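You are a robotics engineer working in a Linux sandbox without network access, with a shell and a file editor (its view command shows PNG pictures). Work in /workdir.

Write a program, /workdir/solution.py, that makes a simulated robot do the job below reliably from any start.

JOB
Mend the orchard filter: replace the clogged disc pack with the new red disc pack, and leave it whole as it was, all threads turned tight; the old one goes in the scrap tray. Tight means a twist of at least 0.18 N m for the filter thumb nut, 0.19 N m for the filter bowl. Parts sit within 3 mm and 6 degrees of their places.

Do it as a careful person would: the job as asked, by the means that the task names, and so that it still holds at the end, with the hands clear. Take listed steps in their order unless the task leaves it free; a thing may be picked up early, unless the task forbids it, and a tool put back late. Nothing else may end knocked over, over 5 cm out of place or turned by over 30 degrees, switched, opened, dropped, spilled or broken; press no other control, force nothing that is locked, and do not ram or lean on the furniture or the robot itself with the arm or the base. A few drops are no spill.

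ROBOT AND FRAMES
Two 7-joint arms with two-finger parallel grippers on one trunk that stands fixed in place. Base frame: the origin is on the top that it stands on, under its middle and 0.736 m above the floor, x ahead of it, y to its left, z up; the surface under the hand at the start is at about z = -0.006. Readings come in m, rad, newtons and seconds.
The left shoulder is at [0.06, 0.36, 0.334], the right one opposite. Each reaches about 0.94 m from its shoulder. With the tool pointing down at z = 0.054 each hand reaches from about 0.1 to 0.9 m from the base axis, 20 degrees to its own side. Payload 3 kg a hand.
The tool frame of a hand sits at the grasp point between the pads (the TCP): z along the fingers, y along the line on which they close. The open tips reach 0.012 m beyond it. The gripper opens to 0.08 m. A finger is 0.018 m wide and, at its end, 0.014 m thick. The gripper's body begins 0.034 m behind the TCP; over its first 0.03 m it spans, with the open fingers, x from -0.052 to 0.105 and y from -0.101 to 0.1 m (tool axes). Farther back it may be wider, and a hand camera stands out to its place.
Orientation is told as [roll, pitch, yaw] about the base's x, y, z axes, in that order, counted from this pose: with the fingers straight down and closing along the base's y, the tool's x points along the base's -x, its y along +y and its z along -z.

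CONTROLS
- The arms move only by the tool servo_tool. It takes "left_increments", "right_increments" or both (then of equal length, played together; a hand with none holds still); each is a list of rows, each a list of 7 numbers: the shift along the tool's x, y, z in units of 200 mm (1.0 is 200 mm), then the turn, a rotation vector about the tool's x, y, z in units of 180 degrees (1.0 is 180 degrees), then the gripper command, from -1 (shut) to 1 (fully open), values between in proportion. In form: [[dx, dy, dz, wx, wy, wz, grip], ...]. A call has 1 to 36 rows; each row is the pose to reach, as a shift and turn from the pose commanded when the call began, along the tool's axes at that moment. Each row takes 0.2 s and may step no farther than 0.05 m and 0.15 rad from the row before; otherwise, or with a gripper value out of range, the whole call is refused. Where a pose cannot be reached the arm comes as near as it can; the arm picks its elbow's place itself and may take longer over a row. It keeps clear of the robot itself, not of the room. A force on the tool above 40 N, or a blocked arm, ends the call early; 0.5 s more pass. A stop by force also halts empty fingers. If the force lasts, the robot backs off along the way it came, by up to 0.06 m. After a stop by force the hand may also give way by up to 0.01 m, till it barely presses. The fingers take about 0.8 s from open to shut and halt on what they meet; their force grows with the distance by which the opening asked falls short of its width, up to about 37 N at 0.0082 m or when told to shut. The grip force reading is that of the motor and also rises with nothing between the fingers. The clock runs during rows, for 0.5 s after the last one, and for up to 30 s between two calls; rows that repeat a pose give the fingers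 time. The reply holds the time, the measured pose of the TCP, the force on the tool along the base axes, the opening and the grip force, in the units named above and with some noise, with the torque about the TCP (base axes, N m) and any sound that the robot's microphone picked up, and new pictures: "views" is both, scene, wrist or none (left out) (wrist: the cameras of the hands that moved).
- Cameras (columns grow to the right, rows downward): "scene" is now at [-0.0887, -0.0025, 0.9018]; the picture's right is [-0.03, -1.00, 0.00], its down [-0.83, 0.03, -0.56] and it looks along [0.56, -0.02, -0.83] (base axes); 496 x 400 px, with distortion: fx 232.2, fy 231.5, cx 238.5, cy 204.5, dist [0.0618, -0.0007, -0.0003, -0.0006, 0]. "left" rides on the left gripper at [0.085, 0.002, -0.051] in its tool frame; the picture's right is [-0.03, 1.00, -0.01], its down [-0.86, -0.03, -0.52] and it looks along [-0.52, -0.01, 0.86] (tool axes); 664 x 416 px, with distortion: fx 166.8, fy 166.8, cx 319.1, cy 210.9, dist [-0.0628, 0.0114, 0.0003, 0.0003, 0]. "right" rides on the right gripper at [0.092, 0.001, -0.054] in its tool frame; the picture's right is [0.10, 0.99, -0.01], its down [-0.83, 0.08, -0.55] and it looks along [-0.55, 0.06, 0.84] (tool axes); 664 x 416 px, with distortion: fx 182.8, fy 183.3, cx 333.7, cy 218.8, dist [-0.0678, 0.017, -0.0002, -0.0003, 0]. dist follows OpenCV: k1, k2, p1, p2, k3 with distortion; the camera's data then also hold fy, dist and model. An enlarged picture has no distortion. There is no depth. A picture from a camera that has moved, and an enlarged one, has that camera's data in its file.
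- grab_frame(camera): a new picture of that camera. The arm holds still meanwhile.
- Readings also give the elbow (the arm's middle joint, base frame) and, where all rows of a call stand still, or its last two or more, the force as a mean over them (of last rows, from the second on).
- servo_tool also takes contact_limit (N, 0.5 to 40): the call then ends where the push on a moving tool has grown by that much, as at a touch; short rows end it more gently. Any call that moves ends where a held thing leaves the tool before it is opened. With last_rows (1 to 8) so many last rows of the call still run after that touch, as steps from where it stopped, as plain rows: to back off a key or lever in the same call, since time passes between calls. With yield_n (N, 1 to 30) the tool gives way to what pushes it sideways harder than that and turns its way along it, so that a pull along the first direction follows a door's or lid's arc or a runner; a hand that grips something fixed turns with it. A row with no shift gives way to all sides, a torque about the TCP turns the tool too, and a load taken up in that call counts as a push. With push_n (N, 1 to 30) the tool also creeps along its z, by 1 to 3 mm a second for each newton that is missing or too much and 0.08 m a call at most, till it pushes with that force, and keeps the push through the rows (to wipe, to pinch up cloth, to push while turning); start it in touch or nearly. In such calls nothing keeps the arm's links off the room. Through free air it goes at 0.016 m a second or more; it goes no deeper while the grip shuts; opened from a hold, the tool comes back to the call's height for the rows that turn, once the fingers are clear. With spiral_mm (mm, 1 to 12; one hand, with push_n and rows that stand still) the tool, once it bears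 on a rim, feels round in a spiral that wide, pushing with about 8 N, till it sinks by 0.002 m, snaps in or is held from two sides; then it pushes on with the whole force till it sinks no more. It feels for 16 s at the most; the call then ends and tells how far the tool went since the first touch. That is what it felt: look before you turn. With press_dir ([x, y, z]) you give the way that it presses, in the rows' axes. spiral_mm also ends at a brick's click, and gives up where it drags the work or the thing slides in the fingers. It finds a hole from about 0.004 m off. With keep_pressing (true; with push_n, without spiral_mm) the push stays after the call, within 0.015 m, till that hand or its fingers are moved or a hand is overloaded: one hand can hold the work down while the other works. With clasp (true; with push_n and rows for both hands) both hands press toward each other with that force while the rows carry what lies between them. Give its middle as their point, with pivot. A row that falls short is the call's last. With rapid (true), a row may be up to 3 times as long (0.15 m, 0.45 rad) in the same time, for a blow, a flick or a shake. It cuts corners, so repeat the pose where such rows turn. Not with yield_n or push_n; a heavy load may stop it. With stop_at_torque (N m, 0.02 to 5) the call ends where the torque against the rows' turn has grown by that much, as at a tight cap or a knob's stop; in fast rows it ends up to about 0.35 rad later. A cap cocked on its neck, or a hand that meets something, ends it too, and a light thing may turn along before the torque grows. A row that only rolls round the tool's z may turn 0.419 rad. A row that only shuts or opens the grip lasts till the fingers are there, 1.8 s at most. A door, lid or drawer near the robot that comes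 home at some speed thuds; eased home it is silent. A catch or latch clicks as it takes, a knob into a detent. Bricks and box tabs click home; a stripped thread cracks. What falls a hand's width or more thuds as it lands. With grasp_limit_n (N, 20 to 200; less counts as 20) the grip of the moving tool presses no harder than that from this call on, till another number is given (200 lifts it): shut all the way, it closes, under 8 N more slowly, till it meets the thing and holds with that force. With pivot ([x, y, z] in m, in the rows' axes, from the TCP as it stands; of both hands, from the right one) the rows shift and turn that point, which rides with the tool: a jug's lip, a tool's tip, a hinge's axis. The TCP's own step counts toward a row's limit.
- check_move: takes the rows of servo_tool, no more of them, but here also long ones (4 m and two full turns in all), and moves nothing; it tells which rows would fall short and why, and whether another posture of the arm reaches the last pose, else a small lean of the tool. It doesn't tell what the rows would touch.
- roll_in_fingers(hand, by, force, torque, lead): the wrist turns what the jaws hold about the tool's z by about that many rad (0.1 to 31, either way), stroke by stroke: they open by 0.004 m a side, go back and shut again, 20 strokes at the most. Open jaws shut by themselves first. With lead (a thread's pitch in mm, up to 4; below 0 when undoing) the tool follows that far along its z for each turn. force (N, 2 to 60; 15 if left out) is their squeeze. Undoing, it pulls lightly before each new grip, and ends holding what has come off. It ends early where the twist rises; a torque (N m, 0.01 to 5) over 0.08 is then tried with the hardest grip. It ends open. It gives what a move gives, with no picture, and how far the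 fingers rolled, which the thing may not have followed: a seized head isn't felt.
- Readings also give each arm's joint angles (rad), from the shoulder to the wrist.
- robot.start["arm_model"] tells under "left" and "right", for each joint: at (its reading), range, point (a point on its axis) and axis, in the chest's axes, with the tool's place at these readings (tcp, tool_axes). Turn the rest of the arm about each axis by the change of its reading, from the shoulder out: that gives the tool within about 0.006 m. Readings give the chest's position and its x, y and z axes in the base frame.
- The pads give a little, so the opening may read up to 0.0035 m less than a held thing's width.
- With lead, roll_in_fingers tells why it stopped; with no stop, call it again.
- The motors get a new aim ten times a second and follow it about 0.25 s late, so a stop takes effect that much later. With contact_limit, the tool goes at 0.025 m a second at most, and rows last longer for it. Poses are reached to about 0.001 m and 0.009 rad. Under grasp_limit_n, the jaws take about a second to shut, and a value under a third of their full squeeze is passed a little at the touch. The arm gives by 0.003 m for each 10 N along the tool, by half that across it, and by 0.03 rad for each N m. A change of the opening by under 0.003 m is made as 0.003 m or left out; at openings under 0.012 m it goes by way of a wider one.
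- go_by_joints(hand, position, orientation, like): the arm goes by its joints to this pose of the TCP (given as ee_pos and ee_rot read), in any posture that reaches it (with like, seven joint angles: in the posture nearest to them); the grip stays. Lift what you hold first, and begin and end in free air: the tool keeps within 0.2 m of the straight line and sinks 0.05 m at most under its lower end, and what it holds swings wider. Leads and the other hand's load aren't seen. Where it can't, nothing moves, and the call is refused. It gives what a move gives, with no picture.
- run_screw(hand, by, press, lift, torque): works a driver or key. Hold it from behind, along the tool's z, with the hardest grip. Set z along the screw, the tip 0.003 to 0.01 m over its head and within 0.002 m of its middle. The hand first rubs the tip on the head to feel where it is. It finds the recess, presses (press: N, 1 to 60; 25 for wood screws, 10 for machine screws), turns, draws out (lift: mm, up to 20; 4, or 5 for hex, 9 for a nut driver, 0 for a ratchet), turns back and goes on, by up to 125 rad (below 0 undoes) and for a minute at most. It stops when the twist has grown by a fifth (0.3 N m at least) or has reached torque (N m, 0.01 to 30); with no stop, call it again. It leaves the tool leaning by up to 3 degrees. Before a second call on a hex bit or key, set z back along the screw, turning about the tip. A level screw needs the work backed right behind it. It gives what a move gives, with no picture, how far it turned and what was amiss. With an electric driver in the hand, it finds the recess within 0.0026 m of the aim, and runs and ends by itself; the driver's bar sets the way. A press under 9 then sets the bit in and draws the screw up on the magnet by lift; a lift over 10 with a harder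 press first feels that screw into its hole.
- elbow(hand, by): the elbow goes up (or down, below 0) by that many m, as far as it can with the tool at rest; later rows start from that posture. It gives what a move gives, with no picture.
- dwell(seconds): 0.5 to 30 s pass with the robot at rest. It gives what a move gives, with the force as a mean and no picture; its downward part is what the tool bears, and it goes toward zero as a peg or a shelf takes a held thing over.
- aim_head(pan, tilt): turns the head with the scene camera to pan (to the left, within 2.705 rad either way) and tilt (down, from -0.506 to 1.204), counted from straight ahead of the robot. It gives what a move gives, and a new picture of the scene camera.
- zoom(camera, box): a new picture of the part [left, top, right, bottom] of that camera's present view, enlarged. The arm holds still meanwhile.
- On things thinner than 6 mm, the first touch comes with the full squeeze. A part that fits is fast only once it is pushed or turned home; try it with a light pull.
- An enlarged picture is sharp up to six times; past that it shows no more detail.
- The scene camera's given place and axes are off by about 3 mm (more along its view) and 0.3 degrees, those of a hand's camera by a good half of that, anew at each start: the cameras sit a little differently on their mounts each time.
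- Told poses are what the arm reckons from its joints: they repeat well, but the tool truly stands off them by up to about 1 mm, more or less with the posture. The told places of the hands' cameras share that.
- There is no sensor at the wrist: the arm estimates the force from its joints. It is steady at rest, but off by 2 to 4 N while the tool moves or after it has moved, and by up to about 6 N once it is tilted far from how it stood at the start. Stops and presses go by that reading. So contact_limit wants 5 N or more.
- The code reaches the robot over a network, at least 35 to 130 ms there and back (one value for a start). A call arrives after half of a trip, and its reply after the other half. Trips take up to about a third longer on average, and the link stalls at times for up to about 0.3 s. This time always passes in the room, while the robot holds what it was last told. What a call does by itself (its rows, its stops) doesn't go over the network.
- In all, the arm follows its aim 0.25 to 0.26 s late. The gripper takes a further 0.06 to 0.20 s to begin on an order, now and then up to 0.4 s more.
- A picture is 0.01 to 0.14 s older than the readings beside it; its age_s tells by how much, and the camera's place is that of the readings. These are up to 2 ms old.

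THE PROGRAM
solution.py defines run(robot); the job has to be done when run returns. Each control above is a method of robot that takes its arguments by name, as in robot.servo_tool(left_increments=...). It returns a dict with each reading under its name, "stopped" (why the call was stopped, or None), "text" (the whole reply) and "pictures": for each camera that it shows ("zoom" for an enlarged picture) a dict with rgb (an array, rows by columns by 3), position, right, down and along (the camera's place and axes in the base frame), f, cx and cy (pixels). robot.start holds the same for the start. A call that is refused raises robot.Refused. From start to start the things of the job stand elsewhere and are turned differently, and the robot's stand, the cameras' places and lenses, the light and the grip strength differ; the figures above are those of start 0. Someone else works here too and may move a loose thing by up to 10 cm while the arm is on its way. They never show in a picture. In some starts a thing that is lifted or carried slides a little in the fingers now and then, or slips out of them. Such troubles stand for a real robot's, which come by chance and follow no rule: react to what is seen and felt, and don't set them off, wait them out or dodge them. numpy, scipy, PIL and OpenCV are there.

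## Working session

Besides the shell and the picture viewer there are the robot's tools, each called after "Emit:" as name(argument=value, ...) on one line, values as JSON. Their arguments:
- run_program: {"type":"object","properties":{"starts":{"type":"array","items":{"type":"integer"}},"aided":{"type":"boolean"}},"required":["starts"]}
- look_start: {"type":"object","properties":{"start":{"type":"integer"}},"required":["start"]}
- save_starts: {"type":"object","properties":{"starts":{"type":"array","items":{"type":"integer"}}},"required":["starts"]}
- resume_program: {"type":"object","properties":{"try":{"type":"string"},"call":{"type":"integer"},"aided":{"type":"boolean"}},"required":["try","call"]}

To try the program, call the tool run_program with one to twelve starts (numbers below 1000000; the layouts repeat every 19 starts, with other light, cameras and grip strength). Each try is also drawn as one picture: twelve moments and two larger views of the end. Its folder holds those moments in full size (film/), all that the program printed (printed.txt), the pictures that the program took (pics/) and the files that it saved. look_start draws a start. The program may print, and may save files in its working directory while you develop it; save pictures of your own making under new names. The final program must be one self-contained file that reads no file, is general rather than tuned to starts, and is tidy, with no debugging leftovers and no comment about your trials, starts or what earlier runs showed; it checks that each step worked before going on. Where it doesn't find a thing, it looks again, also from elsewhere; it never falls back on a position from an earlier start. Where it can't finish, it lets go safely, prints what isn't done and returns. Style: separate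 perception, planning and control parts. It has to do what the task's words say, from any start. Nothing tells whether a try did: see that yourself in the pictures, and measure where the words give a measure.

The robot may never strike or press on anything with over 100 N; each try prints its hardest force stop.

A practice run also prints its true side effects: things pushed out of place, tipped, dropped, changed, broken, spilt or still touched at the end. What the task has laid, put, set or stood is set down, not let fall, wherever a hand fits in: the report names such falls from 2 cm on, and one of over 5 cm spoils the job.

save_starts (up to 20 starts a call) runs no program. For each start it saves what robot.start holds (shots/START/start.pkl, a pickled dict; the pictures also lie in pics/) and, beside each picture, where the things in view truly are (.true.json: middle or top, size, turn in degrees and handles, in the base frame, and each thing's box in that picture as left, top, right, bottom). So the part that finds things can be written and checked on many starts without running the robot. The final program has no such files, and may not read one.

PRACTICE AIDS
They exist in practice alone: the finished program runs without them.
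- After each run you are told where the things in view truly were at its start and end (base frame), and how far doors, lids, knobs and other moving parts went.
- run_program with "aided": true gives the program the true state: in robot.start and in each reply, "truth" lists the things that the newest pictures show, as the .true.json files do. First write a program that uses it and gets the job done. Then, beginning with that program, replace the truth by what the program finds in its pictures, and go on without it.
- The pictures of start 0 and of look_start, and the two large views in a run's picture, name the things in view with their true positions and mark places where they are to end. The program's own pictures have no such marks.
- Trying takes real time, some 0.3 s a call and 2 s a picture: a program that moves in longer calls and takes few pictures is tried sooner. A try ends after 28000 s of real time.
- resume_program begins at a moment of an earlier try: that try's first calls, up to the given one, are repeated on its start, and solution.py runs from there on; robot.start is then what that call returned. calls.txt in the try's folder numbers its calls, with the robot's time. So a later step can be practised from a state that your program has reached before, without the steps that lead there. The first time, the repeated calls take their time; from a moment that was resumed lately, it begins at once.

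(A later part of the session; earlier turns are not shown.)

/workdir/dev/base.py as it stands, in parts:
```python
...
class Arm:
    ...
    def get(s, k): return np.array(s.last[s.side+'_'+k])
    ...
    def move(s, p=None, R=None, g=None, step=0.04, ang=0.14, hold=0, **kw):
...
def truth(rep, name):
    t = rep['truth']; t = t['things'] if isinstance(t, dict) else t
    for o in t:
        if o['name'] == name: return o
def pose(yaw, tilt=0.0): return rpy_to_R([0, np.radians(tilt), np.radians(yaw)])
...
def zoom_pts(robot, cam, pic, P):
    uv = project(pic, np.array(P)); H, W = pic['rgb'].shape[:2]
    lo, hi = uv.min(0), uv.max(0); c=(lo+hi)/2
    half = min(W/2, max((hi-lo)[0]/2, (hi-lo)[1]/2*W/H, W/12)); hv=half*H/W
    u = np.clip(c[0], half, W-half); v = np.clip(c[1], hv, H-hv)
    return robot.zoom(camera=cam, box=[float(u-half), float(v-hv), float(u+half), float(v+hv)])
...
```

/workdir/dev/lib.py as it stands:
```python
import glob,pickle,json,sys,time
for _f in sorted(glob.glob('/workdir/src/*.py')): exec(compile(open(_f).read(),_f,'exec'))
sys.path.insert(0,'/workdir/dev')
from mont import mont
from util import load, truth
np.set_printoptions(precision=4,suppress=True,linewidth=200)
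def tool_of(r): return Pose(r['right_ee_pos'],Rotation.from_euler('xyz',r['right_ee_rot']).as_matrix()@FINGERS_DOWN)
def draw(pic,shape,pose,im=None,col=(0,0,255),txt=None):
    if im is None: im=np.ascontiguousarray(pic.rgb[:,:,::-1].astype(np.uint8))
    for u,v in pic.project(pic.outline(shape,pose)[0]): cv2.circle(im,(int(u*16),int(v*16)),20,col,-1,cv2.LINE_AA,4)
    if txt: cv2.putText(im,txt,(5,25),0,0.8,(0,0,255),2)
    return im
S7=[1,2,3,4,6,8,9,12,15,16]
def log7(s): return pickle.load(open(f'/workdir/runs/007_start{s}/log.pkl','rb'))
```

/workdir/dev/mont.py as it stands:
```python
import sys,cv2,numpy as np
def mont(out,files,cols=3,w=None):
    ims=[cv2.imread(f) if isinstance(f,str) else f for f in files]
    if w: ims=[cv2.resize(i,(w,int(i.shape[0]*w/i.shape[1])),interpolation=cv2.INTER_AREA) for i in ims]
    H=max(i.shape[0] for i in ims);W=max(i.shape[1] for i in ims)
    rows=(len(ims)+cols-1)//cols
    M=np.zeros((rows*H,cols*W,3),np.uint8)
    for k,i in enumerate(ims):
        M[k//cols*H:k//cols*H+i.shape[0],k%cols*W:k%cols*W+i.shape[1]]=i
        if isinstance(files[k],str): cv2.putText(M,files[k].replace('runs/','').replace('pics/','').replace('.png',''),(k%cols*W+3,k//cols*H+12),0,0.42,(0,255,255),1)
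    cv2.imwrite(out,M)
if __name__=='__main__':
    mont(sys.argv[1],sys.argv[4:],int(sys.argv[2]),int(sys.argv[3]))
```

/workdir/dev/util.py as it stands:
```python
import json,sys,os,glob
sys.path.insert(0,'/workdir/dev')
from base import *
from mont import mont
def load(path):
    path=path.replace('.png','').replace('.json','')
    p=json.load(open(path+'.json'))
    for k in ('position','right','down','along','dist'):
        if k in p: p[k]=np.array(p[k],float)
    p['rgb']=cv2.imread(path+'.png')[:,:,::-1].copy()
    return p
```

```bash
cd /workdir && python3 - <<'E'
import json,glob
for s in sorted(range(38),key=lambda s:s%19):
    T={}
    for f in glob.glob(f'shots/{s}/pics/*.true.json'):
        t=json.load(open(f)); t=t['things'] if isinstance(t,dict) else t
        for o in t: T[o['name']]=o
    z=T['filter head']['foot_top_z'][0]
    g=lambda n:(*T[n].get('centre',T[n].get('top'))[:2],int(T[n]['yaw']),T[n].get('tilt')) if n in T else ()
    print(s,z,'H',*g('filter head')[:3],'R',*g('red disc pack'),'B',*g('filter spares board'),'T',*g('filter scrap')[:3],*[round(1000*(T[n]['foot_top_z'][1]-z)) for n in ('yellow disc pack','filter thumb nut','filter bowl') if n in T])
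E
```

```text
0 -0.006 H 0.483 -0.097 63 R 0.483 -0.333 76 0 B 0.538 -0.293 39 0 T 0.532 0.11 92 112 163 195
19 -0.006 H 0.483 -0.097 63 R 0.483 -0.333 76 0 B 0.538 -0.293 39 0 T 0.532 0.11 92 112 163 195
1 -0.001 H 0.49 -0.037 129 R 0.525 -0.292 100 0 B 0.536 -0.327 107 0 T 0.405 0.178 92 112 162 197
20 -0.001 H 0.49 -0.037 129 R 0.525 -0.292 100 0 B 0.536 -0.327 107 0 T 0.405 0.178 92 112 162 197
2 -0.001 H 0.519 -0.046 117 R 0.526 -0.272 106 19 B T 0.485 0.227 108 112 159 196
21 -0.001 H 0.519 -0.046 117 R 0.526 -0.272 106 19 B T 0.485 0.227 108 112 159 196
3 -0.008 H 0.317 -0.025 134 R 0.471 -0.182 134 0 B 0.556 -0.139 148 180 T 0.177 0.25 125 112 161 195
22 -0.008 H 0.317 -0.025 134 R 0.471 -0.182 134 0 B 0.556 -0.139 148 180 T 0.177 0.25 125 112 161 195
4 -0.007 H 0.592 -0.045 101 R 0.506 -0.27 92 17 B 0.587 -0.242 144 0 T 0.461 0.184 111 112 161 195
23 -0.007 H 0.592 -0.045 101 R 0.506 -0.27 92 17 B 0.587 -0.242 144 0 T 0.461 0.184 111 112 161 195
5 -0.002 H 0.564 -0.106 100 R 0.602 -0.323 100 0 B 0.58 -0.386 72 0 T 0.489 0.185 99 112 162 198
24 -0.002 H 0.564 -0.106 100 R 0.602 -0.323 100 0 B 0.58 -0.386 72 0 T 0.489 0.186 99 112 162 198
6 -0.007 H 0.401 -0.093 106 R 0.557 -0.252 118 0 B 0.508 -0.336 122 0 T 0.395 0.149 103 112 161 195
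25 -0.007 H 0.401 -0.093 106 R 0.557 -0.252 118 0 B 0.508 -0.336 122 0 T 0.395 0.149 103 112 161 195
7 -0.009 H 0.501 -0.052 102 R 0.545 -0.268 102 0 B 0.493 -0.28 108 0 T 0.499 0.159 89 112 160 195
26 -0.009 H 0.501 -0.052 102 R 0.545 -0.268 102 0 B 0.493 -0.28 108 0 T 0.499 0.159 89 112 160 195
8 -0.009 H 0.477 -0.162 67 R 0.499 -0.391 79 15 B 0.578 -0.371 131 0 T 0.507 0.128 90 112 159 197
27 -0.009 H 0.477 -0.162 67 R 0.499 -0.391 79 15 B 0.578 -0.371 131 0 T 0.507 0.128 90 112 159 197
9 0.0 H 0.472 0.09 157 R 0.607 -0.072 152 0 B 0.645 -0.101 170 0 T 0.193 0.159 131 112 160 196
28 0.0 H 0.472 0.09 157 R 0.607 -0.072 152 0 B T 0.193 0.159 131 112 160 196
10 -0.004 H 0.455 -0.114 75 R 0.505 -0.363 86 0 B 0.486 -0.302 88 0 T 0.492 0.155 91 112 160 197
29 -0.004 H 0.455 -0.114 75 R 0.505 -0.363 86 0 B 0.486 -0.302 88 0 T 0.492 0.155 91 112 160 197
11 -0.009 H 0.556 0.053 126 R 0.601 -0.172 118 17 B 0.531 -0.224 89 0 T 0.423 0.282 106 112 160 196
30 -0.009 H 0.556 0.053 126 R 0.601 -0.172 118 17 B 0.531 -0.224 89 0 T 0.423 0.282 106 112 160 196
12 -0.002 H 0.328 -0.057 131 R 0.542 -0.136 141 0 B 0.56 -0.077 180 0 T 0.194 0.13 152 112 161 198
31 -0.002 H 0.328 -0.057 131 R 0.542 -0.136 141 0 B 0.56 -0.077 180 0 T 0.194 0.13 152 112 161 198
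13 -0.002 H 0.411 -0.013 150 R 0.516 -0.211 134 0 B 0.566 -0.225 171 0 T 0.292 0.162 125 112 161 197
32 -0.002 H 0.411 -0.013 150 R 0.517 -0.211 134 0 B 0.567 -0.225 171 0 T 0.292 0.162 125 112 161 197
14 -0.004 H 0.476 -0.082 119 R 0.581 -0.275 119 0 B 0.54 -0.289 138 0 T 0.421 0.192 113 112 160 198
33 -0.004 H 0.476 -0.082 119 R 0.581 -0.275 119 0 B 0.54 -0.289 138 0 T 0.421 0.192 113 112 160 198
15 -0.004 H 0.406 0.083 162 R 0.534 -0.085 133 0 B 0.569 -0.088 -162 0 T 0.149 0.143 128 112 162 195
34 -0.004 H 0.406 0.083 162 R 0.534 -0.085 133 0 B 0.569 -0.088 -162 0 T 0.149 0.143 128 112 162 195
16 -0.002 H 0.415 -0.022 124 R 0.614 -0.109 155 19 B 0.603 -0.187 92 0 T 0.195 0.214 160 112 161 195
35 -0.002 H 0.415 -0.022 124 R 0.614 -0.109 155 19 B 0.603 -0.187 92 0 T 0.195 0.214 160 112 161 195
17 -0.01 H 0.437 -0.033 99 R 0.582 -0.209 114 13 B 0.507 -0.268 92 0 T 0.427 0.191 117 112 160 195
36 -0.01 H 0.437 -0.033 99 R 0.582 -0.209 114 13 B 0.507 -0.268 92 0 T 0.427 0.191 117 112 160 195
18 -0.004 H 0.521 -0.073 100 R 0.561 -0.289 100 0 B 0.511 -0.312 46 0 T 0.394 0.211 115 112 161 196
37 -0.004 H 0.521 -0.073 100 R 0.561 -0.289 100 0 B T 0.394 0.211 115 112 161 196
```

```bash
cd /workdir && grep -h -i -E "short|would|check" runs/*/printed.txt | cut -c1-420 | sort | uniq -c | sort -rn | head -12; grep -h ">>" runs/*/printed.txt | sed 's/[0-9.-]\+/N/g' | cut -c1-600 | sort | uniq -c | sort -rn | head -14
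```

```text
      5     >> right joints allow a turn about the tool's z of: [N, N]
      5     >> fingers rolled: N | strokes: N
      3     >> right joints allow a turn about the tool's z of: [N, N] | stops so far: N, the hardest at N N
      2     >> fingers rolled: N | strokes: N | stopped: it has come off its thread and is still held
      1     >> stops so far: N, the hardest at N N | fingers rolled: N | strokes: N | stopped: the twist at the wrist rose to the torque asked for
      1     >> right joints allow a turn about the tool's z of: [N, N] | stops so far: N, the hardest at N N | stopped in row N (right hand): the torque grew by the amount asked; the commanded pose is now the measured one
      1     >> right joints allow a turn about the tool's z of: [N, N] | stopped in row N (right hand): the force on the tool changed by as much as was asked; the commanded pose now lies on the row's line, as far along as the tool got
```

```bash
cd /workdir && cat dev/base.py > solution.py && cat >> solution.py <<'E'
def run(robot):
    S=robot.start; L={'start':S}
    L['survey']=zoom_pts(robot,'scene',S['pictures']['scene'],[[x,y,0] for x in (0.05,0.88) for y in (-0.6,0.42)])
    l=Arm(robot,'left'); a=Arm(robot,'right')
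    l.move([0.3,0.7,0.42],pose(45))
    T=truth(S,'filter scrap')['top']; H=truth(S,'filter head')['centre']
    a.move([0.4,-0.6,0.42],pose(0))
    L['survey2']=zoom_pts(robot,'scene',S['pictures']['scene'],[[x,y,0] for x in (0.05,0.88) for y in (-0.6,0.42)])
    a.move([H[0],H[1]-0.1,0.38],pose(30,30),hold=2,views='wrist'); L['high']=a.last
    out=[]
    for yaw in range(-40,240,40):
        rows=[]
        for p,R in (([T[0],T[1],0.35],pose((yaw+30)/2,30)),([T[0],T[1],0.35],pose(yaw,30)),([T[0],T[1],0.03],pose(yaw,30))):
            rows.append([float(v) for v in [*(a.R.T@(p-a.p)/0.2),*(Rot.from_matrix(a.R.T@R).as_rotvec()/np.pi),1]])
        r=robot.check_move(right_increments=rows); out.append((yaw,r))
    L['check']=out
    pickle.dump(L,open('log.pkl','wb'))
E
```

```text
(no output)
```

Emit:
run_program(starts=[0,1,2,3,4,5,6,7,8,9], aided=true)

```text
start 0: the program ran to its end; ended at 12 s after 12 calls; force stops 0; side effects: none; picture: runs/013_start0/film.png
truly, at the start (base frame, m): filter head middle [0.483, -0.097, 0.073], turned 63.0 degrees; red disc pack middle [0.483, -0.333, 0.013], turned 76.0 degrees; yellow disc pack middle [0.483, -0.097, 0.095], turned 63.0 degrees; blue disc pack middle [0.483, -0.097, 0.117], turned 63.0 degrees; filter collar middle [0.483, -0.097, 0.133], turned 63.0 degrees; filter thumb nut middle [0.483, -0.097, 0.149], turned 52.0 degrees; filter bowl middle [0.483, -0.097, 0.12], turned 63.0 degrees; clogged disc pack middle [0.483, -0.097, 0.073], turned 63.0 degrees; filter scrap top [0.532, 0.11, -0.002], turned 92.0 degrees; filter spares board middle [0.538, -0.293, 0.003], turned 39.0 degrees
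truly, at the end (base frame, m): filter head middle [0.483, -0.097, 0.073], turned 63.0 degrees; red disc pack middle [0.483, -0.333, 0.013], turned 76.0 degrees; yellow disc pack middle [0.483, -0.097, 0.095], turned 63.0 degrees; blue disc pack middle [0.483, -0.097, 0.117], turned 63.0 degrees; filter collar middle [0.483, -0.097, 0.133], turned 63.0 degrees; filter thumb nut middle [0.483, -0.097, 0.149], turned 52.0 degrees; filter bowl middle [0.483, -0.097, 0.12], turned 63.0 degrees; clogged disc pack middle [0.483, -0.097, 0.073], turned 63.0 degrees; filter scrap top [0.532, 0.11, -0.002], turned 92.0 degrees; filter spares board middle [0.538, -0.293, 0.003], turned 39.0 degrees; orchard filter leaflet middle [0.222, 0.004, 0.127], turned 97.0 degrees

start 1: the program ran to its end; ended at 12 s after 12 calls; force stops 0; side effects: none; picture: runs/013_start1/film.png
truly, at the start (base frame, m): filter head middle [0.49, -0.037, 0.078], turned 129.0 degrees; red disc pack middle [0.525, -0.292, 0.018], turned 100.0 degrees; yellow disc pack middle [0.49, -0.037, 0.1], turned 129.0 degrees; blue disc pack middle [0.49, -0.037, 0.122], turned 129.0 degrees; filter collar middle [0.49, -0.037, 0.138], turned 129.0 degrees; filter thumb nut middle [0.49, -0.037, 0.153], turned -101.0 degrees; filter bowl middle [0.49, -0.037, 0.127], turned -21.0 degrees; clogged disc pack middle [0.49, -0.037, 0.078], turned 129.0 degrees; filter scrap top [0.405, 0.178, 0.003], turned 92.0 degrees; filter spares board middle [0.536, -0.327, 0.008], turned 107.0 degrees
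truly, at the end (base frame, m): filter head middle [0.49, -0.037, 0.078], turned 129.0 degrees; red disc pack middle [0.525, -0.292, 0.018], turned 100.0 degrees; yellow disc pack middle [0.49, -0.037, 0.1], turned 129.0 degrees; blue disc pack middle [0.49, -0.037, 0.122], turned 129.0 degrees; filter collar middle [0.49, -0.037, 0.138], turned 129.0 degrees; filter thumb nut middle [0.49, -0.037, 0.153], turned -101.0 degrees; filter bowl middle [0.49, -0.037, 0.127], turned -21.0 degrees; clogged disc pack middle [0.49, -0.037, 0.078], turned 129.0 degrees; filter scrap top [0.405, 0.178, 0.003], turned 92.0 degrees; orchard filter leaflet middle [0.205, -0.05, 0.132], turned 94.0 degrees; filter spares board middle [0.536, -0.327, 0.008], turned 107.0 degrees

start 2: the program ran to its end; ended at 11 s after 12 calls; force stops 0; side effects: none; picture: runs/013_start2/film.png
truly, at the start (base frame, m): filter head middle [0.519, -0.046, 0.077], turned 117.0 degrees; red disc pack middle [0.526, -0.272, 0.016], turned 106.0 degrees; yellow disc pack middle [0.519, -0.046, 0.1], turned 117.0 degrees; blue disc pack middle [0.519, -0.046, 0.122], turned 117.0 degrees; filter collar middle [0.519, -0.046, 0.138], turned 117.0 degrees; filter thumb nut middle [0.519, -0.046, 0.15], turned 117.0 degrees; filter bowl middle [0.519, -0.046, 0.125], turned -150.0 degrees; clogged disc pack middle [0.519, -0.046, 0.078], turned 117.0 degrees; filter scrap top [0.485, 0.227, 0.003], turned 108.0 degrees; scrap tray middle [0.485, 0.227, 0.014], turned 108.0 degrees
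truly, at the end (base frame, m): filter head middle [0.519, -0.046, 0.077], turned 117.0 degrees; red disc pack middle [0.526, -0.272, 0.016], turned 106.0 degrees; yellow disc pack middle [0.519, -0.046, 0.1], turned 117.0 degrees; blue disc pack middle [0.519, -0.046, 0.122], turned 117.0 degrees; filter collar middle [0.519, -0.046, 0.138], turned 117.0 degrees; filter thumb nut middle [0.519, -0.046, 0.15], turned 117.0 degrees; filter bowl middle [0.519, -0.046, 0.125], turned -150.0 degrees; clogged disc pack middle [0.519, -0.046, 0.078], turned 117.0 degrees; filter scrap top [0.485, 0.227, 0.003], turned 108.0 degrees; filter spares board middle [0.44, -0.263, 0.008], turned 44.0 degrees

start 3: the program ran to its end; ended at 12 s after 12 calls; force stops 0; side effects: none; picture: runs/013_start3/film.png
truly, at the start (base frame, m): filter head middle [0.317, -0.025, 0.07], turned 134.0 degrees; red disc pack middle [0.471, -0.182, 0.003], turned 134.0 degrees; yellow disc pack middle [0.317, -0.025, 0.093], turned 134.0 degrees; blue disc pack middle [0.317, -0.025, 0.115], turned 134.0 degrees; filter collar middle [0.317, -0.025, 0.131], turned 134.0 degrees; filter thumb nut middle [0.317, -0.025, 0.145], turned -74.0 degrees; filter bowl middle [0.317, -0.025, 0.117], turned 134.0 degrees; clogged disc pack middle [0.317, -0.025, 0.071], turned 134.0 degrees; filter scrap top [0.177, 0.25, -0.004], turned 125.0 degrees; filter spares board middle [0.556, -0.139, 0.001], turned 148.0 degrees
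truly, at the end (base frame, m): filter head middle [0.317, -0.025, 0.07], turned 134.0 degrees; red disc pack middle [0.471, -0.182, 0.003], turned 134.0 degrees; yellow disc pack middle [0.317, -0.025, 0.093], turned 134.0 degrees; blue disc pack middle [0.317, -0.025, 0.115], turned 134.0 degrees; filter collar middle [0.317, -0.025, 0.131], turned 134.0 degrees; filter thumb nut middle [0.317, -0.025, 0.145], turned -74.0 degrees; filter bowl middle [0.317, -0.025, 0.117], turned 134.0 degrees; clogged disc pack middle [0.317, -0.025, 0.071], turned 134.0 degrees; filter scrap top [0.177, 0.25, -0.004], turned 125.0 degrees; orchard filter leaflet middle [0.197, -0.221, 0.124], turned 132.0 degrees; filter spares board middle [0.556, -0.139, 0.001], turned 148.0 degrees

start 4: the program ran to its end; ended at 12 s after 12 calls; force stops 0; side effects: none; picture: runs/013_start4/film.png
truly, at the start (base frame, m): filter head middle [0.592, -0.045, 0.071], turned 101.0 degrees; red disc pack middle [0.506, -0.27, 0.01], turned 92.0 degrees; yellow disc pack middle [0.592, -0.045, 0.094], turned 101.0 degrees; blue disc pack middle [0.592, -0.045, 0.116], turned 101.0 degrees; filter collar middle [0.592, -0.045, 0.132], turned 101.0 degrees; filter thumb nut middle [0.592, -0.045, 0.146], turned -54.0 degrees; filter bowl middle [0.592, -0.045, 0.119], turned 101.0 degrees; clogged disc pack middle [0.592, -0.045, 0.072], turned 101.0 degrees; filter scrap top [0.461, 0.184, -0.003], turned 111.0 degrees; filter spares board middle [0.587, -0.242, 0.002], turned 144.0 degrees
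truly, at the end (base frame, m): filter head middle [0.592, -0.045, 0.071], turned 101.0 degrees; red disc pack middle [0.506, -0.27, 0.01], turned 92.0 degrees; yellow disc pack middle [0.592, -0.045, 0.094], turned 101.0 degrees; blue disc pack middle [0.592, -0.045, 0.116], turned 101.0 degrees; filter collar middle [0.592, -0.045, 0.132], turned 101.0 degrees; filter thumb nut middle [0.592, -0.045, 0.146], turned -54.0 degrees; filter bowl middle [0.592, -0.045, 0.119], turned 101.0 degrees; clogged disc pack middle [0.592, -0.045, 0.072], turned 101.0 degrees; filter scrap top [0.461, 0.184, -0.003], turned 111.0 degrees; filter spares board middle [0.587, -0.242, 0.002], turned 144.0 degrees

start 5: the program ran to its end; ended at 11 s after 12 calls; force stops 0; side effects: none; picture: runs/013_start5/film.png
truly, at the start (base frame, m): filter head middle [0.564, -0.106, 0.076], turned 100.0 degrees; red disc pack middle [0.602, -0.323, 0.017], turned 100.0 degrees; yellow disc pack middle [0.564, -0.106, 0.099], turned 100.0 degrees; blue disc pack middle [0.564, -0.106, 0.121], turned 100.0 degrees; filter collar middle [0.564, -0.106, 0.137], turned 100.0 degrees; filter thumb nut middle [0.564, -0.106, 0.152], turned -41.0 degrees; filter bowl middle [0.564, -0.106, 0.126], turned 84.0 degrees; clogged disc pack middle [0.564, -0.106, 0.077], turned 100.0 degrees; filter scrap top [0.489, 0.185, 0.002], turned 99.0 degrees; filter spares board middle [0.58, -0.386, 0.007], turned 72.0 degrees; scrap tray middle [0.489, 0.185, 0.013], turned 99.0 degrees
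truly, at the end (base frame, m): filter head middle [0.564, -0.106, 0.076], turned 100.0 degrees; red disc pack middle [0.602, -0.323, 0.017], turned 100.0 degrees; yellow disc pack middle [0.564, -0.106, 0.099], turned 100.0 degrees; blue disc pack middle [0.564, -0.106, 0.121], turned 100.0 degrees; filter collar middle [0.564, -0.106, 0.137], turned 100.0 degrees; filter thumb nut middle [0.564, -0.106, 0.152], turned -41.0 degrees; filter bowl middle [0.564, -0.106, 0.126], turned 84.0 degrees; clogged disc pack middle [0.564, -0.106, 0.077], turned 100.0 degrees; filter scrap top [0.489, 0.185, 0.002], turned 99.0 degrees; filter spares board middle [0.58, -0.386, 0.007], turned 72.0 degrees; orchard filter leaflet middle [0.239, -0.102, 0.13], turned 106.0 degrees

start 6: the program ran to its end; ended at 11 s after 12 calls; force stops 0; side effects: none; picture: runs/013_start6/film.png
truly, at the start (base frame, m): filter head middle [0.401, -0.093, 0.071], turned 106.0 degrees; red disc pack middle [0.557, -0.252, 0.004], turned 118.0 degrees; yellow disc pack middle [0.401, -0.093, 0.094], turned 106.0 degrees; blue disc pack middle [0.401, -0.093, 0.116], turned 106.0 degrees; filter collar middle [0.401, -0.093, 0.132], turned 106.0 degrees; filter thumb nut middle [0.401, -0.093, 0.146], turned 104.0 degrees; filter bowl middle [0.401, -0.093, 0.119], turned 106.0 degrees; clogged disc pack middle [0.401, -0.093, 0.072], turned 106.0 degrees; filter scrap top [0.395, 0.149, -0.003], turned 103.0 degrees; filter spares board middle [0.508, -0.336, 0.002], turned 122.0 degrees; scrap tray middle [0.395, 0.149, 0.008], turned 103.0 degrees
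truly, at the end (base frame, m): filter head middle [0.401, -0.093, 0.071], turned 106.0 degrees; red disc pack middle [0.557, -0.252, 0.004], turned 118.0 degrees; yellow disc pack middle [0.401, -0.093, 0.094], turned 106.0 degrees; blue disc pack middle [0.401, -0.093, 0.116], turned 106.0 degrees; filter collar middle [0.401, -0.093, 0.132], turned 106.0 degrees; filter thumb nut middle [0.401, -0.093, 0.146], turned 104.0 degrees; filter bowl middle [0.401, -0.093, 0.119], turned 106.0 degrees; clogged disc pack middle [0.401, -0.093, 0.072], turned 106.0 degrees; filter scrap top [0.395, 0.149, -0.003], turned 103.0 degrees; orchard filter leaflet middle [0.202, -0.079, 0.126], turned 103.0 degrees; filter spares board middle [0.508, -0.336, 0.002], turned 122.0 degrees

start 7: the program ran to its end; ended at 12 s after 12 calls; force stops 0; side effects: none; picture: runs/013_start7/film.png
truly, at the start (base frame, m): filter head middle [0.501, -0.052, 0.07], turned 102.0 degrees; red disc pack middle [0.545, -0.268, 0.01], turned 102.0 degrees; yellow disc pack middle [0.501, -0.052, 0.092], turned 102.0 degrees; blue disc pack middle [0.501, -0.052, 0.114], turned 102.0 degrees; filter collar middle [0.501, -0.052, 0.13], turned 102.0 degrees; filter thumb nut middle [0.501, -0.052, 0.143], turned 102.0 degrees; filter bowl middle [0.501, -0.052, 0.117], turned 102.0 degrees; clogged disc pack middle [0.501, -0.052, 0.07], turned 102.0 degrees; filter scrap top [0.499, 0.159, -0.005], turned 89.0 degrees; scrap tray middle [0.499, 0.159, 0.006], turned 89.0 degrees; filter spares board middle [0.493, -0.28, 0.0], turned 108.0 degrees; orchard filter leaflet middle [0.246, -0.138, 0.124], turned 110.0 degrees
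truly, at the end (base frame, m): filter head middle [0.501, -0.052, 0.07], turned 102.0 degrees; red disc pack middle [0.545, -0.268, 0.01], turned 102.0 degrees; yellow disc pack middle [0.501, -0.052, 0.092], turned 102.0 degrees; blue disc pack middle [0.501, -0.052, 0.114], turned 102.0 degrees; filter collar middle [0.501, -0.052, 0.13], turned 102.0 degrees; filter thumb nut middle [0.501, -0.052, 0.143], turned 102.0 degrees; filter bowl middle [0.501, -0.052, 0.117], turned 102.0 degrees; clogged disc pack middle [0.501, -0.052, 0.07], turned 102.0 degrees; filter scrap top [0.499, 0.159, -0.005], turned 89.0 degrees; orchard filter leaflet middle [0.246, -0.138, 0.124], turned 110.0 degrees; filter spares board middle [0.493, -0.28, 0.0], turned 108.0 degrees

start 8: the program ran to its end; ended at 9 s after 12 calls; force stops 0; side effects: none; picture: runs/013_start8/film.png
truly, at the start (base frame, m): filter head middle [0.477, -0.162, 0.069], turned 67.0 degrees; red disc pack middle [0.499, -0.391, 0.007], turned 79.0 degrees; yellow disc pack middle [0.477, -0.162, 0.092], turned 67.0 degrees; blue disc pack middle [0.477, -0.162, 0.114], turned 67.0 degrees; filter collar middle [0.477, -0.162, 0.13], turned 67.0 degrees; filter thumb nut middle [0.477, -0.162, 0.142], turned 67.0 degrees; filter bowl middle [0.477, -0.162, 0.119], turned -12.0 degrees; clogged disc pack middle [0.477, -0.162, 0.07], turned 67.0 degrees; filter scrap top [0.507, 0.128, -0.005], turned 90.0 degrees; filter spares board middle [0.578, -0.371, 0.0], turned 131.0 degrees; scrap tray middle [0.507, 0.128, 0.006], turned 90.0 degrees; orchard filter leaflet middle [0.239, -0.078, 0.123], turned 93.0 degrees
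truly, at the end (base frame, m): filter head middle [0.477, -0.162, 0.069], turned 67.0 degrees; red disc pack middle [0.499, -0.391, 0.007], turned 79.0 degrees; yellow disc pack middle [0.477, -0.162, 0.092], turned 67.0 degrees; blue disc pack middle [0.477, -0.162, 0.114], turned 67.0 degrees; filter collar middle [0.477, -0.162, 0.13], turned 67.0 degrees; filter thumb nut middle [0.477, -0.162, 0.142], turned 67.0 degrees; filter bowl middle [0.477, -0.162, 0.119], turned -12.0 degrees; clogged disc pack middle [0.477, -0.162, 0.07], turned 67.0 degrees; filter scrap top [0.507, 0.128, -0.005], turned 90.0 degrees; filter spares board middle [0.578, -0.371, 0.0], turned 131.0 degrees; orchard filter leaflet middle [0.239, -0.078, 0.123], turned 93.0 degrees

start 9: the program ran to its end; ended at 13 s after 12 calls; force stops 0; side effects: none; picture: runs/013_start9/film.png
truly, at the start (base frame, m): filter head middle [0.472, 0.09, 0.078], turned 157.0 degrees; red disc pack middle [0.607, -0.072, 0.019], turned 152.0 degrees; yellow disc pack middle [0.472, 0.09, 0.101], turned 157.0 degrees; blue disc pack middle [0.472, 0.09, 0.123], turned 157.0 degrees; filter collar middle [0.472, 0.09, 0.139], turned 157.0 degrees; filter thumb nut middle [0.472, 0.09, 0.152], turned -74.0 degrees; filter bowl middle [0.472, 0.09, 0.127], turned -43.0 degrees; clogged disc pack middle [0.472, 0.09, 0.079], turned 157.0 degrees; filter scrap top [0.193, 0.159, 0.004], turned 131.0 degrees; filter spares board middle [0.645, -0.101, 0.009], turned 170.0 degrees
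truly, at the end (base frame, m): filter head middle [0.472, 0.09, 0.078], turned 157.0 degrees; red disc pack middle [0.607, -0.072, 0.019], turned 152.0 degrees; yellow disc pack middle [0.472, 0.09, 0.101], turned 157.0 degrees; blue disc pack middle [0.472, 0.09, 0.123], turned 157.0 degrees; filter collar middle [0.472, 0.09, 0.139], turned 157.0 degrees; filter thumb nut middle [0.472, 0.09, 0.152], turned -74.0 degrees; filter bowl middle [0.472, 0.09, 0.127], turned -43.0 degrees; clogged disc pack middle [0.472, 0.09, 0.079], turned 157.0 degrees; filter scrap top [0.193, 0.159, 0.004], turned 131.0 degrees; filter spares board middle [0.645, -0.101, 0.009], turned 170.0 degrees; orchard filter leaflet middle [0.229, -0.246, 0.132], turned 141.0 degrees
```

Emit:
run_program(starts=[10,11,12,13,14,15,16,17,18], aided=true)

```text
start 10: the program ran to its end; ended at 10 s after 12 calls; force stops 0; side effects: none; picture: runs/014_start10/film.png
truly, at the start (base frame, m): filter head middle [0.455, -0.114, 0.074], turned 75.0 degrees; red disc pack middle [0.505, -0.363, 0.015], turned 86.0 degrees; yellow disc pack middle [0.455, -0.114, 0.097], turned 75.0 degrees; blue disc pack middle [0.455, -0.114, 0.119], turned 75.0 degrees; filter collar middle [0.455, -0.114, 0.135], turned 75.0 degrees; filter thumb nut middle [0.455, -0.114, 0.148], turned 75.0 degrees; filter bowl middle [0.455, -0.114, 0.123], turned -119.0 degrees; clogged disc pack middle [0.455, -0.114, 0.075], turned 75.0 degrees; filter scrap top [0.492, 0.155, 0.0], turned 91.0 degrees; scrap tray middle [0.492, 0.155, 0.011], turned 91.0 degrees; filter spares board middle [0.486, -0.302, 0.005], turned 88.0 degrees
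truly, at the end (base frame, m): filter head middle [0.455, -0.114, 0.074], turned 75.0 degrees; red disc pack middle [0.505, -0.363, 0.015], turned 86.0 degrees; yellow disc pack middle [0.455, -0.114, 0.097], turned 75.0 degrees; blue disc pack middle [0.455, -0.114, 0.119], turned 75.0 degrees; filter collar middle [0.455, -0.114, 0.135], turned 75.0 degrees; filter thumb nut middle [0.455, -0.114, 0.148], turned 75.0 degrees; filter bowl middle [0.455, -0.114, 0.123], turned -119.0 degrees; clogged disc pack middle [0.455, -0.114, 0.075], turned 75.0 degrees; filter scrap top [0.492, 0.155, 0.0], turned 91.0 degrees; filter spares board middle [0.486, -0.302, 0.005], turned 88.0 degrees; orchard filter leaflet middle [0.192, -0.085, 0.129], turned 90.0 degrees

start 11: the program ran to its end; ended at 10 s after 12 calls; force stops 0; side effects: none; picture: runs/014_start11/film.png
truly, at the start (base frame, m): filter head middle [0.556, 0.053, 0.069], turned 126.0 degrees; red disc pack middle [0.601, -0.172, 0.007], turned 118.0 degrees; yellow disc pack middle [0.556, 0.053, 0.092], turned 126.0 degrees; blue disc pack middle [0.556, 0.053, 0.114], turned 126.0 degrees; filter collar middle [0.556, 0.053, 0.13], turned 126.0 degrees; filter thumb nut middle [0.556, 0.053, 0.143], turned 126.0 degrees; filter bowl middle [0.556, 0.053, 0.117], turned -115.0 degrees; clogged disc pack middle [0.556, 0.053, 0.07], turned 126.0 degrees; filter scrap top [0.423, 0.282, -0.005], turned 106.0 degrees; scrap tray middle [0.423, 0.282, 0.006], turned 106.0 degrees; filter spares board middle [0.531, -0.224, 0.0], turned 89.0 degrees
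truly, at the end (base frame, m): filter head middle [0.556, 0.053, 0.069], turned 126.0 degrees; red disc pack middle [0.601, -0.172, 0.007], turned 118.0 degrees; yellow disc pack middle [0.556, 0.053, 0.092], turned 126.0 degrees; blue disc pack middle [0.556, 0.053, 0.114], turned 126.0 degrees; filter collar middle [0.556, 0.053, 0.13], turned 126.0 degrees; filter thumb nut middle [0.556, 0.053, 0.143], turned 126.0 degrees; filter bowl middle [0.556, 0.053, 0.117], turned -115.0 degrees; clogged disc pack middle [0.556, 0.053, 0.07], turned 126.0 degrees; filter scrap top [0.423, 0.282, -0.005], turned 106.0 degrees; filter spares board middle [0.531, -0.224, 0.0], turned 89.0 degrees

start 12: the program ran to its end; ended at 12 s after 12 calls; force stops 0; side effects: none; picture: runs/014_start12/film.png
truly, at the start (base frame, m): filter head middle [0.328, -0.057, 0.076], turned 131.0 degrees; red disc pack middle [0.542, -0.136, 0.017], turned 141.0 degrees; yellow disc pack middle [0.328, -0.057, 0.099], turned 131.0 degrees; blue disc pack middle [0.328, -0.057, 0.121], turned 131.0 degrees; filter collar middle [0.328, -0.057, 0.137], turned 131.0 degrees; filter thumb nut middle [0.328, -0.057, 0.151], turned -79.0 degrees; filter bowl middle [0.328, -0.057, 0.126], turned 57.0 degrees; clogged disc pack middle [0.328, -0.057, 0.077], turned 131.0 degrees; filter scrap top [0.194, 0.13, 0.002], turned 152.0 degrees; filter spares board middle [0.56, -0.077, 0.007], turned 180.0 degrees; orchard filter leaflet middle [0.2, -0.205, 0.131], turned 142.0 degrees; orange t-shirt middle [0.558, -0.506, 0.036], its own corners (two of the hem, then the upper outer ends) [[0.598, -0.452, 0.006], [0.566, -0.499, 0.006], [0.462, -0.473, 0.005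], [0.652, -0.51, 0.005]], the middle of its top edge [0.485, -0.58, 0.006], 21% lying open
truly, at the end (base frame, m): filter head middle [0.328, -0.057, 0.076], turned 131.0 degrees; red disc pack middle [0.542, -0.136, 0.017], turned 141.0 degrees; yellow disc pack middle [0.328, -0.057, 0.099], turned 131.0 degrees; blue disc pack middle [0.328, -0.057, 0.121], turned 131.0 degrees; filter collar middle [0.328, -0.057, 0.137], turned 131.0 degrees; filter thumb nut middle [0.328, -0.057, 0.151], turned -79.0 degrees; filter bowl middle [0.328, -0.057, 0.126], turned 57.0 degrees; clogged disc pack middle [0.328, -0.057, 0.077], turned 131.0 degrees; filter scrap top [0.194, 0.13, 0.002], turned 152.0 degrees; orchard filter leaflet middle [0.2, -0.205, 0.131], turned 142.0 degrees

start 13: the program ran to its end; ended at 11 s after 12 calls; force stops 0; side effects: none; picture: runs/014_start13/film.png
truly, at the start (base frame, m): filter head middle [0.411, -0.013, 0.076], turned 150.0 degrees; red disc pack middle [0.516, -0.211, 0.017], turned 134.0 degrees; yellow disc pack middle [0.411, -0.013, 0.099], turned 150.0 degrees; blue disc pack middle [0.411, -0.013, 0.121], turned 150.0 degrees; filter collar middle [0.411, -0.013, 0.137], turned 150.0 degrees; filter thumb nut middle [0.411, -0.013, 0.151], turned -159.0 degrees; filter bowl middle [0.411, -0.013, 0.125], turned 38.0 degrees; clogged disc pack middle [0.411, -0.013, 0.077], turned 150.0 degrees; filter scrap top [0.292, 0.162, 0.002], turned 125.0 degrees; filter spares board middle [0.566, -0.225, 0.007], turned 171.0 degrees; scrap tray middle [0.292, 0.162, 0.013], turned 125.0 degrees
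truly, at the end (base frame, m): filter head middle [0.411, -0.013, 0.076], turned 150.0 degrees; red disc pack middle [0.516, -0.211, 0.017], turned 134.0 degrees; yellow disc pack middle [0.411, -0.013, 0.099], turned 150.0 degrees; blue disc pack middle [0.411, -0.013, 0.121], turned 150.0 degrees; filter collar middle [0.411, -0.013, 0.137], turned 150.0 degrees; filter thumb nut middle [0.411, -0.013, 0.151], turned -159.0 degrees; filter bowl middle [0.411, -0.013, 0.125], turned 38.0 degrees; clogged disc pack middle [0.411, -0.013, 0.077], turned 150.0 degrees; filter scrap top [0.292, 0.162, 0.002], turned 125.0 degrees; orchard filter leaflet middle [0.205, -0.202, 0.13], turned 130.0 degrees; filter spares board middle [0.566, -0.225, 0.007], turned 171.0 degrees

start 14: the program ran to its end; ended at 11 s after 12 calls; force stops 0; side effects: none; picture: runs/014_start14/film.png
truly, at the start (base frame, m): filter head middle [0.476, -0.082, 0.074], turned 119.0 degrees; red disc pack middle [0.581, -0.275, 0.015], turned 119.0 degrees; yellow disc pack middle [0.476, -0.082, 0.097], turned 119.0 degrees; blue disc pack middle [0.476, -0.082, 0.119], turned 119.0 degrees; filter collar middle [0.476, -0.082, 0.135], turned 119.0 degrees; filter thumb nut middle [0.476, -0.082, 0.148], turned 119.0 degrees; filter bowl middle [0.476, -0.082, 0.124], turned 105.0 degrees; clogged disc pack middle [0.476, -0.082, 0.075], turned 119.0 degrees; filter scrap top [0.421, 0.192, 0.0], turned 113.0 degrees; scrap tray middle [0.421, 0.192, 0.011], turned 113.0 degrees; filter spares board middle [0.54, -0.289, 0.005], turned 138.0 degrees
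truly, at the end (base frame, m): filter head middle [0.476, -0.082, 0.074], turned 119.0 degrees; red disc pack middle [0.581, -0.275, 0.015], turned 119.0 degrees; yellow disc pack middle [0.476, -0.082, 0.097], turned 119.0 degrees; blue disc pack middle [0.476, -0.082, 0.119], turned 119.0 degrees; filter collar middle [0.476, -0.082, 0.135], turned 119.0 degrees; filter thumb nut middle [0.476, -0.082, 0.148], turned 119.0 degrees; filter bowl middle [0.476, -0.082, 0.124], turned 105.0 degrees; clogged disc pack middle [0.476, -0.082, 0.075], turned 119.0 degrees; filter scrap top [0.421, 0.192, 0.0], turned 113.0 degrees; filter spares board middle [0.54, -0.289, 0.005], turned 138.0 degrees; orchard filter leaflet middle [0.223, -0.071, 0.129], turned 107.0 degrees

start 15: the program ran to its end; ended at 11 s after 12 calls; force stops 0; side effects: none; picture: runs/014_start15/film.png
truly, at the start (base frame, m): filter head middle [0.406, 0.083, 0.075], turned 162.0 degrees; red disc pack middle [0.534, -0.085, 0.015], turned 133.0 degrees; yellow disc pack middle [0.406, 0.083, 0.097], turned 162.0 degrees; blue disc pack middle [0.406, 0.083, 0.119], turned 162.0 degrees; filter collar middle [0.406, 0.083, 0.135], turned 162.0 degrees; filter thumb nut middle [0.406, 0.083, 0.15], turned 82.0 degrees; filter bowl middle [0.406, 0.083, 0.122], turned 162.0 degrees; clogged disc pack middle [0.406, 0.083, 0.075], turned 162.0 degrees; filter scrap top [0.149, 0.143, 0.0], turned 128.0 degrees; filter spares board middle [0.569, -0.088, 0.005], turned -162.0 degrees; orchard filter leaflet middle [0.26, -0.235, 0.129], turned 133.0 degrees
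truly, at the end (base frame, m): filter head middle [0.406, 0.083, 0.075], turned 162.0 degrees; red disc pack middle [0.534, -0.085, 0.015], turned 133.0 degrees; yellow disc pack middle [0.406, 0.083, 0.097], turned 162.0 degrees; blue disc pack middle [0.406, 0.083, 0.119], turned 162.0 degrees; filter collar middle [0.406, 0.083, 0.135], turned 162.0 degrees; filter thumb nut middle [0.406, 0.083, 0.15], turned 82.0 degrees; filter bowl middle [0.406, 0.083, 0.122], turned 162.0 degrees; clogged disc pack middle [0.406, 0.083, 0.075], turned 162.0 degrees; filter scrap top [0.149, 0.143, 0.0], turned 128.0 degrees; orchard filter leaflet middle [0.26, -0.235, 0.129], turned 133.0 degrees; filter spares board middle [0.569, -0.088, 0.005], turned -162.0 degrees

start 16: the program ran to its end; ended at 11 s after 12 calls; force stops 0; side effects: none; picture: runs/014_start16/film.png
truly, at the start (base frame, m): filter head middle [0.415, -0.022, 0.077], turned 124.0 degrees; red disc pack middle [0.614, -0.109, 0.016], turned 155.0 degrees; yellow disc pack middle [0.415, -0.022, 0.099], turned 124.0 degrees; blue disc pack middle [0.415, -0.022, 0.121], turned 124.0 degrees; filter collar middle [0.415, -0.022, 0.137], turned 124.0 degrees; filter thumb nut middle [0.415, -0.022, 0.151], turned -138.0 degrees; filter bowl middle [0.415, -0.022, 0.124], turned 124.0 degrees; clogged disc pack middle [0.415, -0.022, 0.077], turned 124.0 degrees; filter scrap top [0.195, 0.214, 0.002], turned 160.0 degrees; filter spares board middle [0.603, -0.187, 0.007], turned 92.0 degrees; orange t-shirt middle [0.555, -0.532, 0.036], its own corners (two of the hem, then the upper outer ends) [[0.599, -0.481, 0.006], [0.564, -0.525, 0.006], [0.462, -0.493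, 0.005], [0.649, -0.543, 0.005]], the middle of its top edge [0.478, -0.602, 0.006], 21% lying open; small wash basket middle [0.545, -0.528, 0.031], turned 138.0 degrees
truly, at the end (base frame, m): filter head middle [0.415, -0.022, 0.077], turned 124.0 degrees; red disc pack middle [0.614, -0.109, 0.016], turned 155.0 degrees; yellow disc pack middle [0.415, -0.022, 0.099], turned 124.0 degrees; blue disc pack middle [0.415, -0.022, 0.121], turned 124.0 degrees; filter collar middle [0.415, -0.022, 0.137], turned 124.0 degrees; filter thumb nut middle [0.415, -0.022, 0.151], turned -138.0 degrees; filter bowl middle [0.415, -0.022, 0.124], turned 124.0 degrees; clogged disc pack middle [0.415, -0.022, 0.077], turned 124.0 degrees; filter scrap top [0.195, 0.214, 0.002], turned 160.0 degrees; orchard filter leaflet middle [0.239, -0.211, 0.131], turned 139.0 degrees; filter spares board middle [0.603, -0.187, 0.007], turned 92.0 degrees

start 17: the program ran to its end; ended at 11 s after 12 calls; force stops 0; side effects: none; picture: runs/014_start17/film.png
truly, at the start (base frame, m): filter head middle [0.437, -0.033, 0.068], turned 99.0 degrees; red disc pack middle [0.582, -0.209, 0.006], turned 114.0 degrees; yellow disc pack middle [0.437, -0.033, 0.091], turned 99.0 degrees; blue disc pack middle [0.437, -0.033, 0.113], turned 99.0 degrees; filter collar middle [0.437, -0.033, 0.129], turned 99.0 degrees; filter thumb nut middle [0.437, -0.033, 0.142], turned 99.0 degrees; filter bowl middle [0.437, -0.033, 0.116], turned 99.0 degrees; clogged disc pack middle [0.437, -0.033, 0.069], turned 99.0 degrees; filter scrap top [0.427, 0.191, -0.006], turned 117.0 degrees; scrap tray middle [0.427, 0.191, 0.005], turned 117.0 degrees; filter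 spares board middle [0.507, -0.268, -0.001], turned 92.0 degrees
truly, at the end (base frame, m): filter head middle [0.437, -0.033, 0.068], turned 99.0 degrees; red disc pack middle [0.582, -0.209, 0.006], turned 114.0 degrees; yellow disc pack middle [0.437, -0.033, 0.091], turned 99.0 degrees; blue disc pack middle [0.437, -0.033, 0.113], turned 99.0 degrees; filter collar middle [0.437, -0.033, 0.129], turned 99.0 degrees; filter thumb nut middle [0.437, -0.033, 0.142], turned 99.0 degrees; filter bowl middle [0.437, -0.033, 0.116], turned 99.0 degrees; clogged disc pack middle [0.437, -0.033, 0.069], turned 99.0 degrees; filter scrap top [0.427, 0.191, -0.006], turned 117.0 degrees; orchard filter leaflet middle [0.206, -0.053, 0.123], turned 97.0 degrees; filter spares board middle [0.507, -0.268, -0.001], turned 92.0 degrees

start 18: the program ran to its end; ended at 10 s after 12 calls; force stops 0; side effects: none; picture: runs/014_start18/film.png
truly, at the start (base frame, m): filter head middle [0.521, -0.073, 0.075], turned 100.0 degrees; red disc pack middle [0.561, -0.289, 0.015], turned 100.0 degrees; yellow disc pack middle [0.521, -0.073, 0.097], turned 100.0 degrees; blue disc pack middle [0.521, -0.073, 0.119], turned 100.0 degrees; filter collar middle [0.521, -0.073, 0.135], turned 100.0 degrees; filter thumb nut middle [0.521, -0.073, 0.149], turned -132.0 degrees; filter bowl middle [0.521, -0.073, 0.123], turned 170.0 degrees; clogged disc pack middle [0.521, -0.073, 0.075], turned 100.0 degrees; filter scrap top [0.394, 0.211, 0.0], turned 115.0 degrees; scrap tray middle [0.394, 0.211, 0.011], turned 115.0 degrees; filter spares board middle [0.511, -0.312, 0.005], turned 46.0 degrees
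truly, at the end (base frame, m): filter head middle [0.521, -0.073, 0.075], turned 100.0 degrees; red disc pack middle [0.561, -0.289, 0.015], turned 100.0 degrees; yellow disc pack middle [0.521, -0.073, 0.097], turned 100.0 degrees; blue disc pack middle [0.521, -0.073, 0.119], turned 100.0 degrees; filter collar middle [0.521, -0.073, 0.135], turned 100.0 degrees; filter thumb nut middle [0.521, -0.073, 0.149], turned -132.0 degrees; filter bowl middle [0.521, -0.073, 0.123], turned 170.0 degrees; clogged disc pack middle [0.521, -0.073, 0.075], turned 100.0 degrees; filter scrap top [0.394, 0.211, 0.0], turned 115.0 degrees; filter spares board middle [0.511, -0.312, 0.005], turned 46.0 degrees
```

```bash
cd /workdir/dev && cat >> lib.py <<'E'
def log13(s): return pickle.load(open(f'/workdir/runs/0{13 if s<10 else 14}_start{s}/log.pkl','rb'))
E
cat > t2.py <<'E'
from lib import *
for s in (3,):
    L=log13(s)
    for y,r in L['check'][::2]: print(y,{k:v for k,v in r.items() if k not in('truth','pictures')})
ims=[log13(s)[k]['pictures'][c]['rgb'][:,:,::-1] for s in (3,6) for k,c in (('survey','zoom'),('survey2','zoom'),('high','right'))]
mont('/workdir/my/a.png',ims,3)
E
python3 t2.py
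```

```text
-40 {'stopped': None, 'text': 'right hand would fall short: row 3 (row 3: the arm would meet the other arm; short by 0.296 m and 0.0 rad; no clear posture reaches the last pose from here; it does with the tool turned by [0.0, 0.244, 0.087] rad about the base axes)', 'right hand would fall short': 'row 3 (row 3: the arm would meet the other arm; short by 0.296 m and 0.0 rad; no clear posture reaches the last pose from here; it does with the tool turned by [0.0, 0.244, 0.087] rad about the base axes)'}
40 {'stopped': None, 'text': 'right hand would fall short: row 1, 2, 3 (row 1: the arm would meet the other arm; short by 0.052 m and 0.017 rad; no clear posture reaches the last pose from here; it does with the tool turned by [0.0, 0.489, -0.192] rad about the base axes)', 'right hand would fall short': 'row 1, 2, 3 (row 1: the arm would meet the other arm; short by 0.052 m and 0.017 rad; no clear posture reaches the last pose from here; it does with the tool turned by [0.0, 0.489, -0.192] rad about the base axes)'}
120 {'stopped': None, 'text': 'right hand would fall short: row 1, 2, 3 (row 1: the arm would meet the other arm; short by 0.089 m and 0.175 rad; no clear posture reaches the last pose from here; it does with the tool turned by [0.454, 0.262, 0.0] rad about the base axes)', 'right hand would fall short': 'row 1, 2, 3 (row 1: the arm would meet the other arm; short by 0.089 m and 0.175 rad; no clear posture reaches the last pose from here; it does with the tool turned by [0.454, 0.262, 0.0] rad about the base axes)'}
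200 {'stopped': None, 'text': 'right hand would fall short: row 1, 2, 3 (row 1: the arm would meet the other arm; short by 0.05 m and 0.175 rad; no clear posture reaches the last pose from here)', 'right hand would fall short': 'row 1, 2, 3 (row 1: the arm would meet the other arm; short by 0.05 m and 0.175 rad; no clear posture reaches the last pose from here)'}
```

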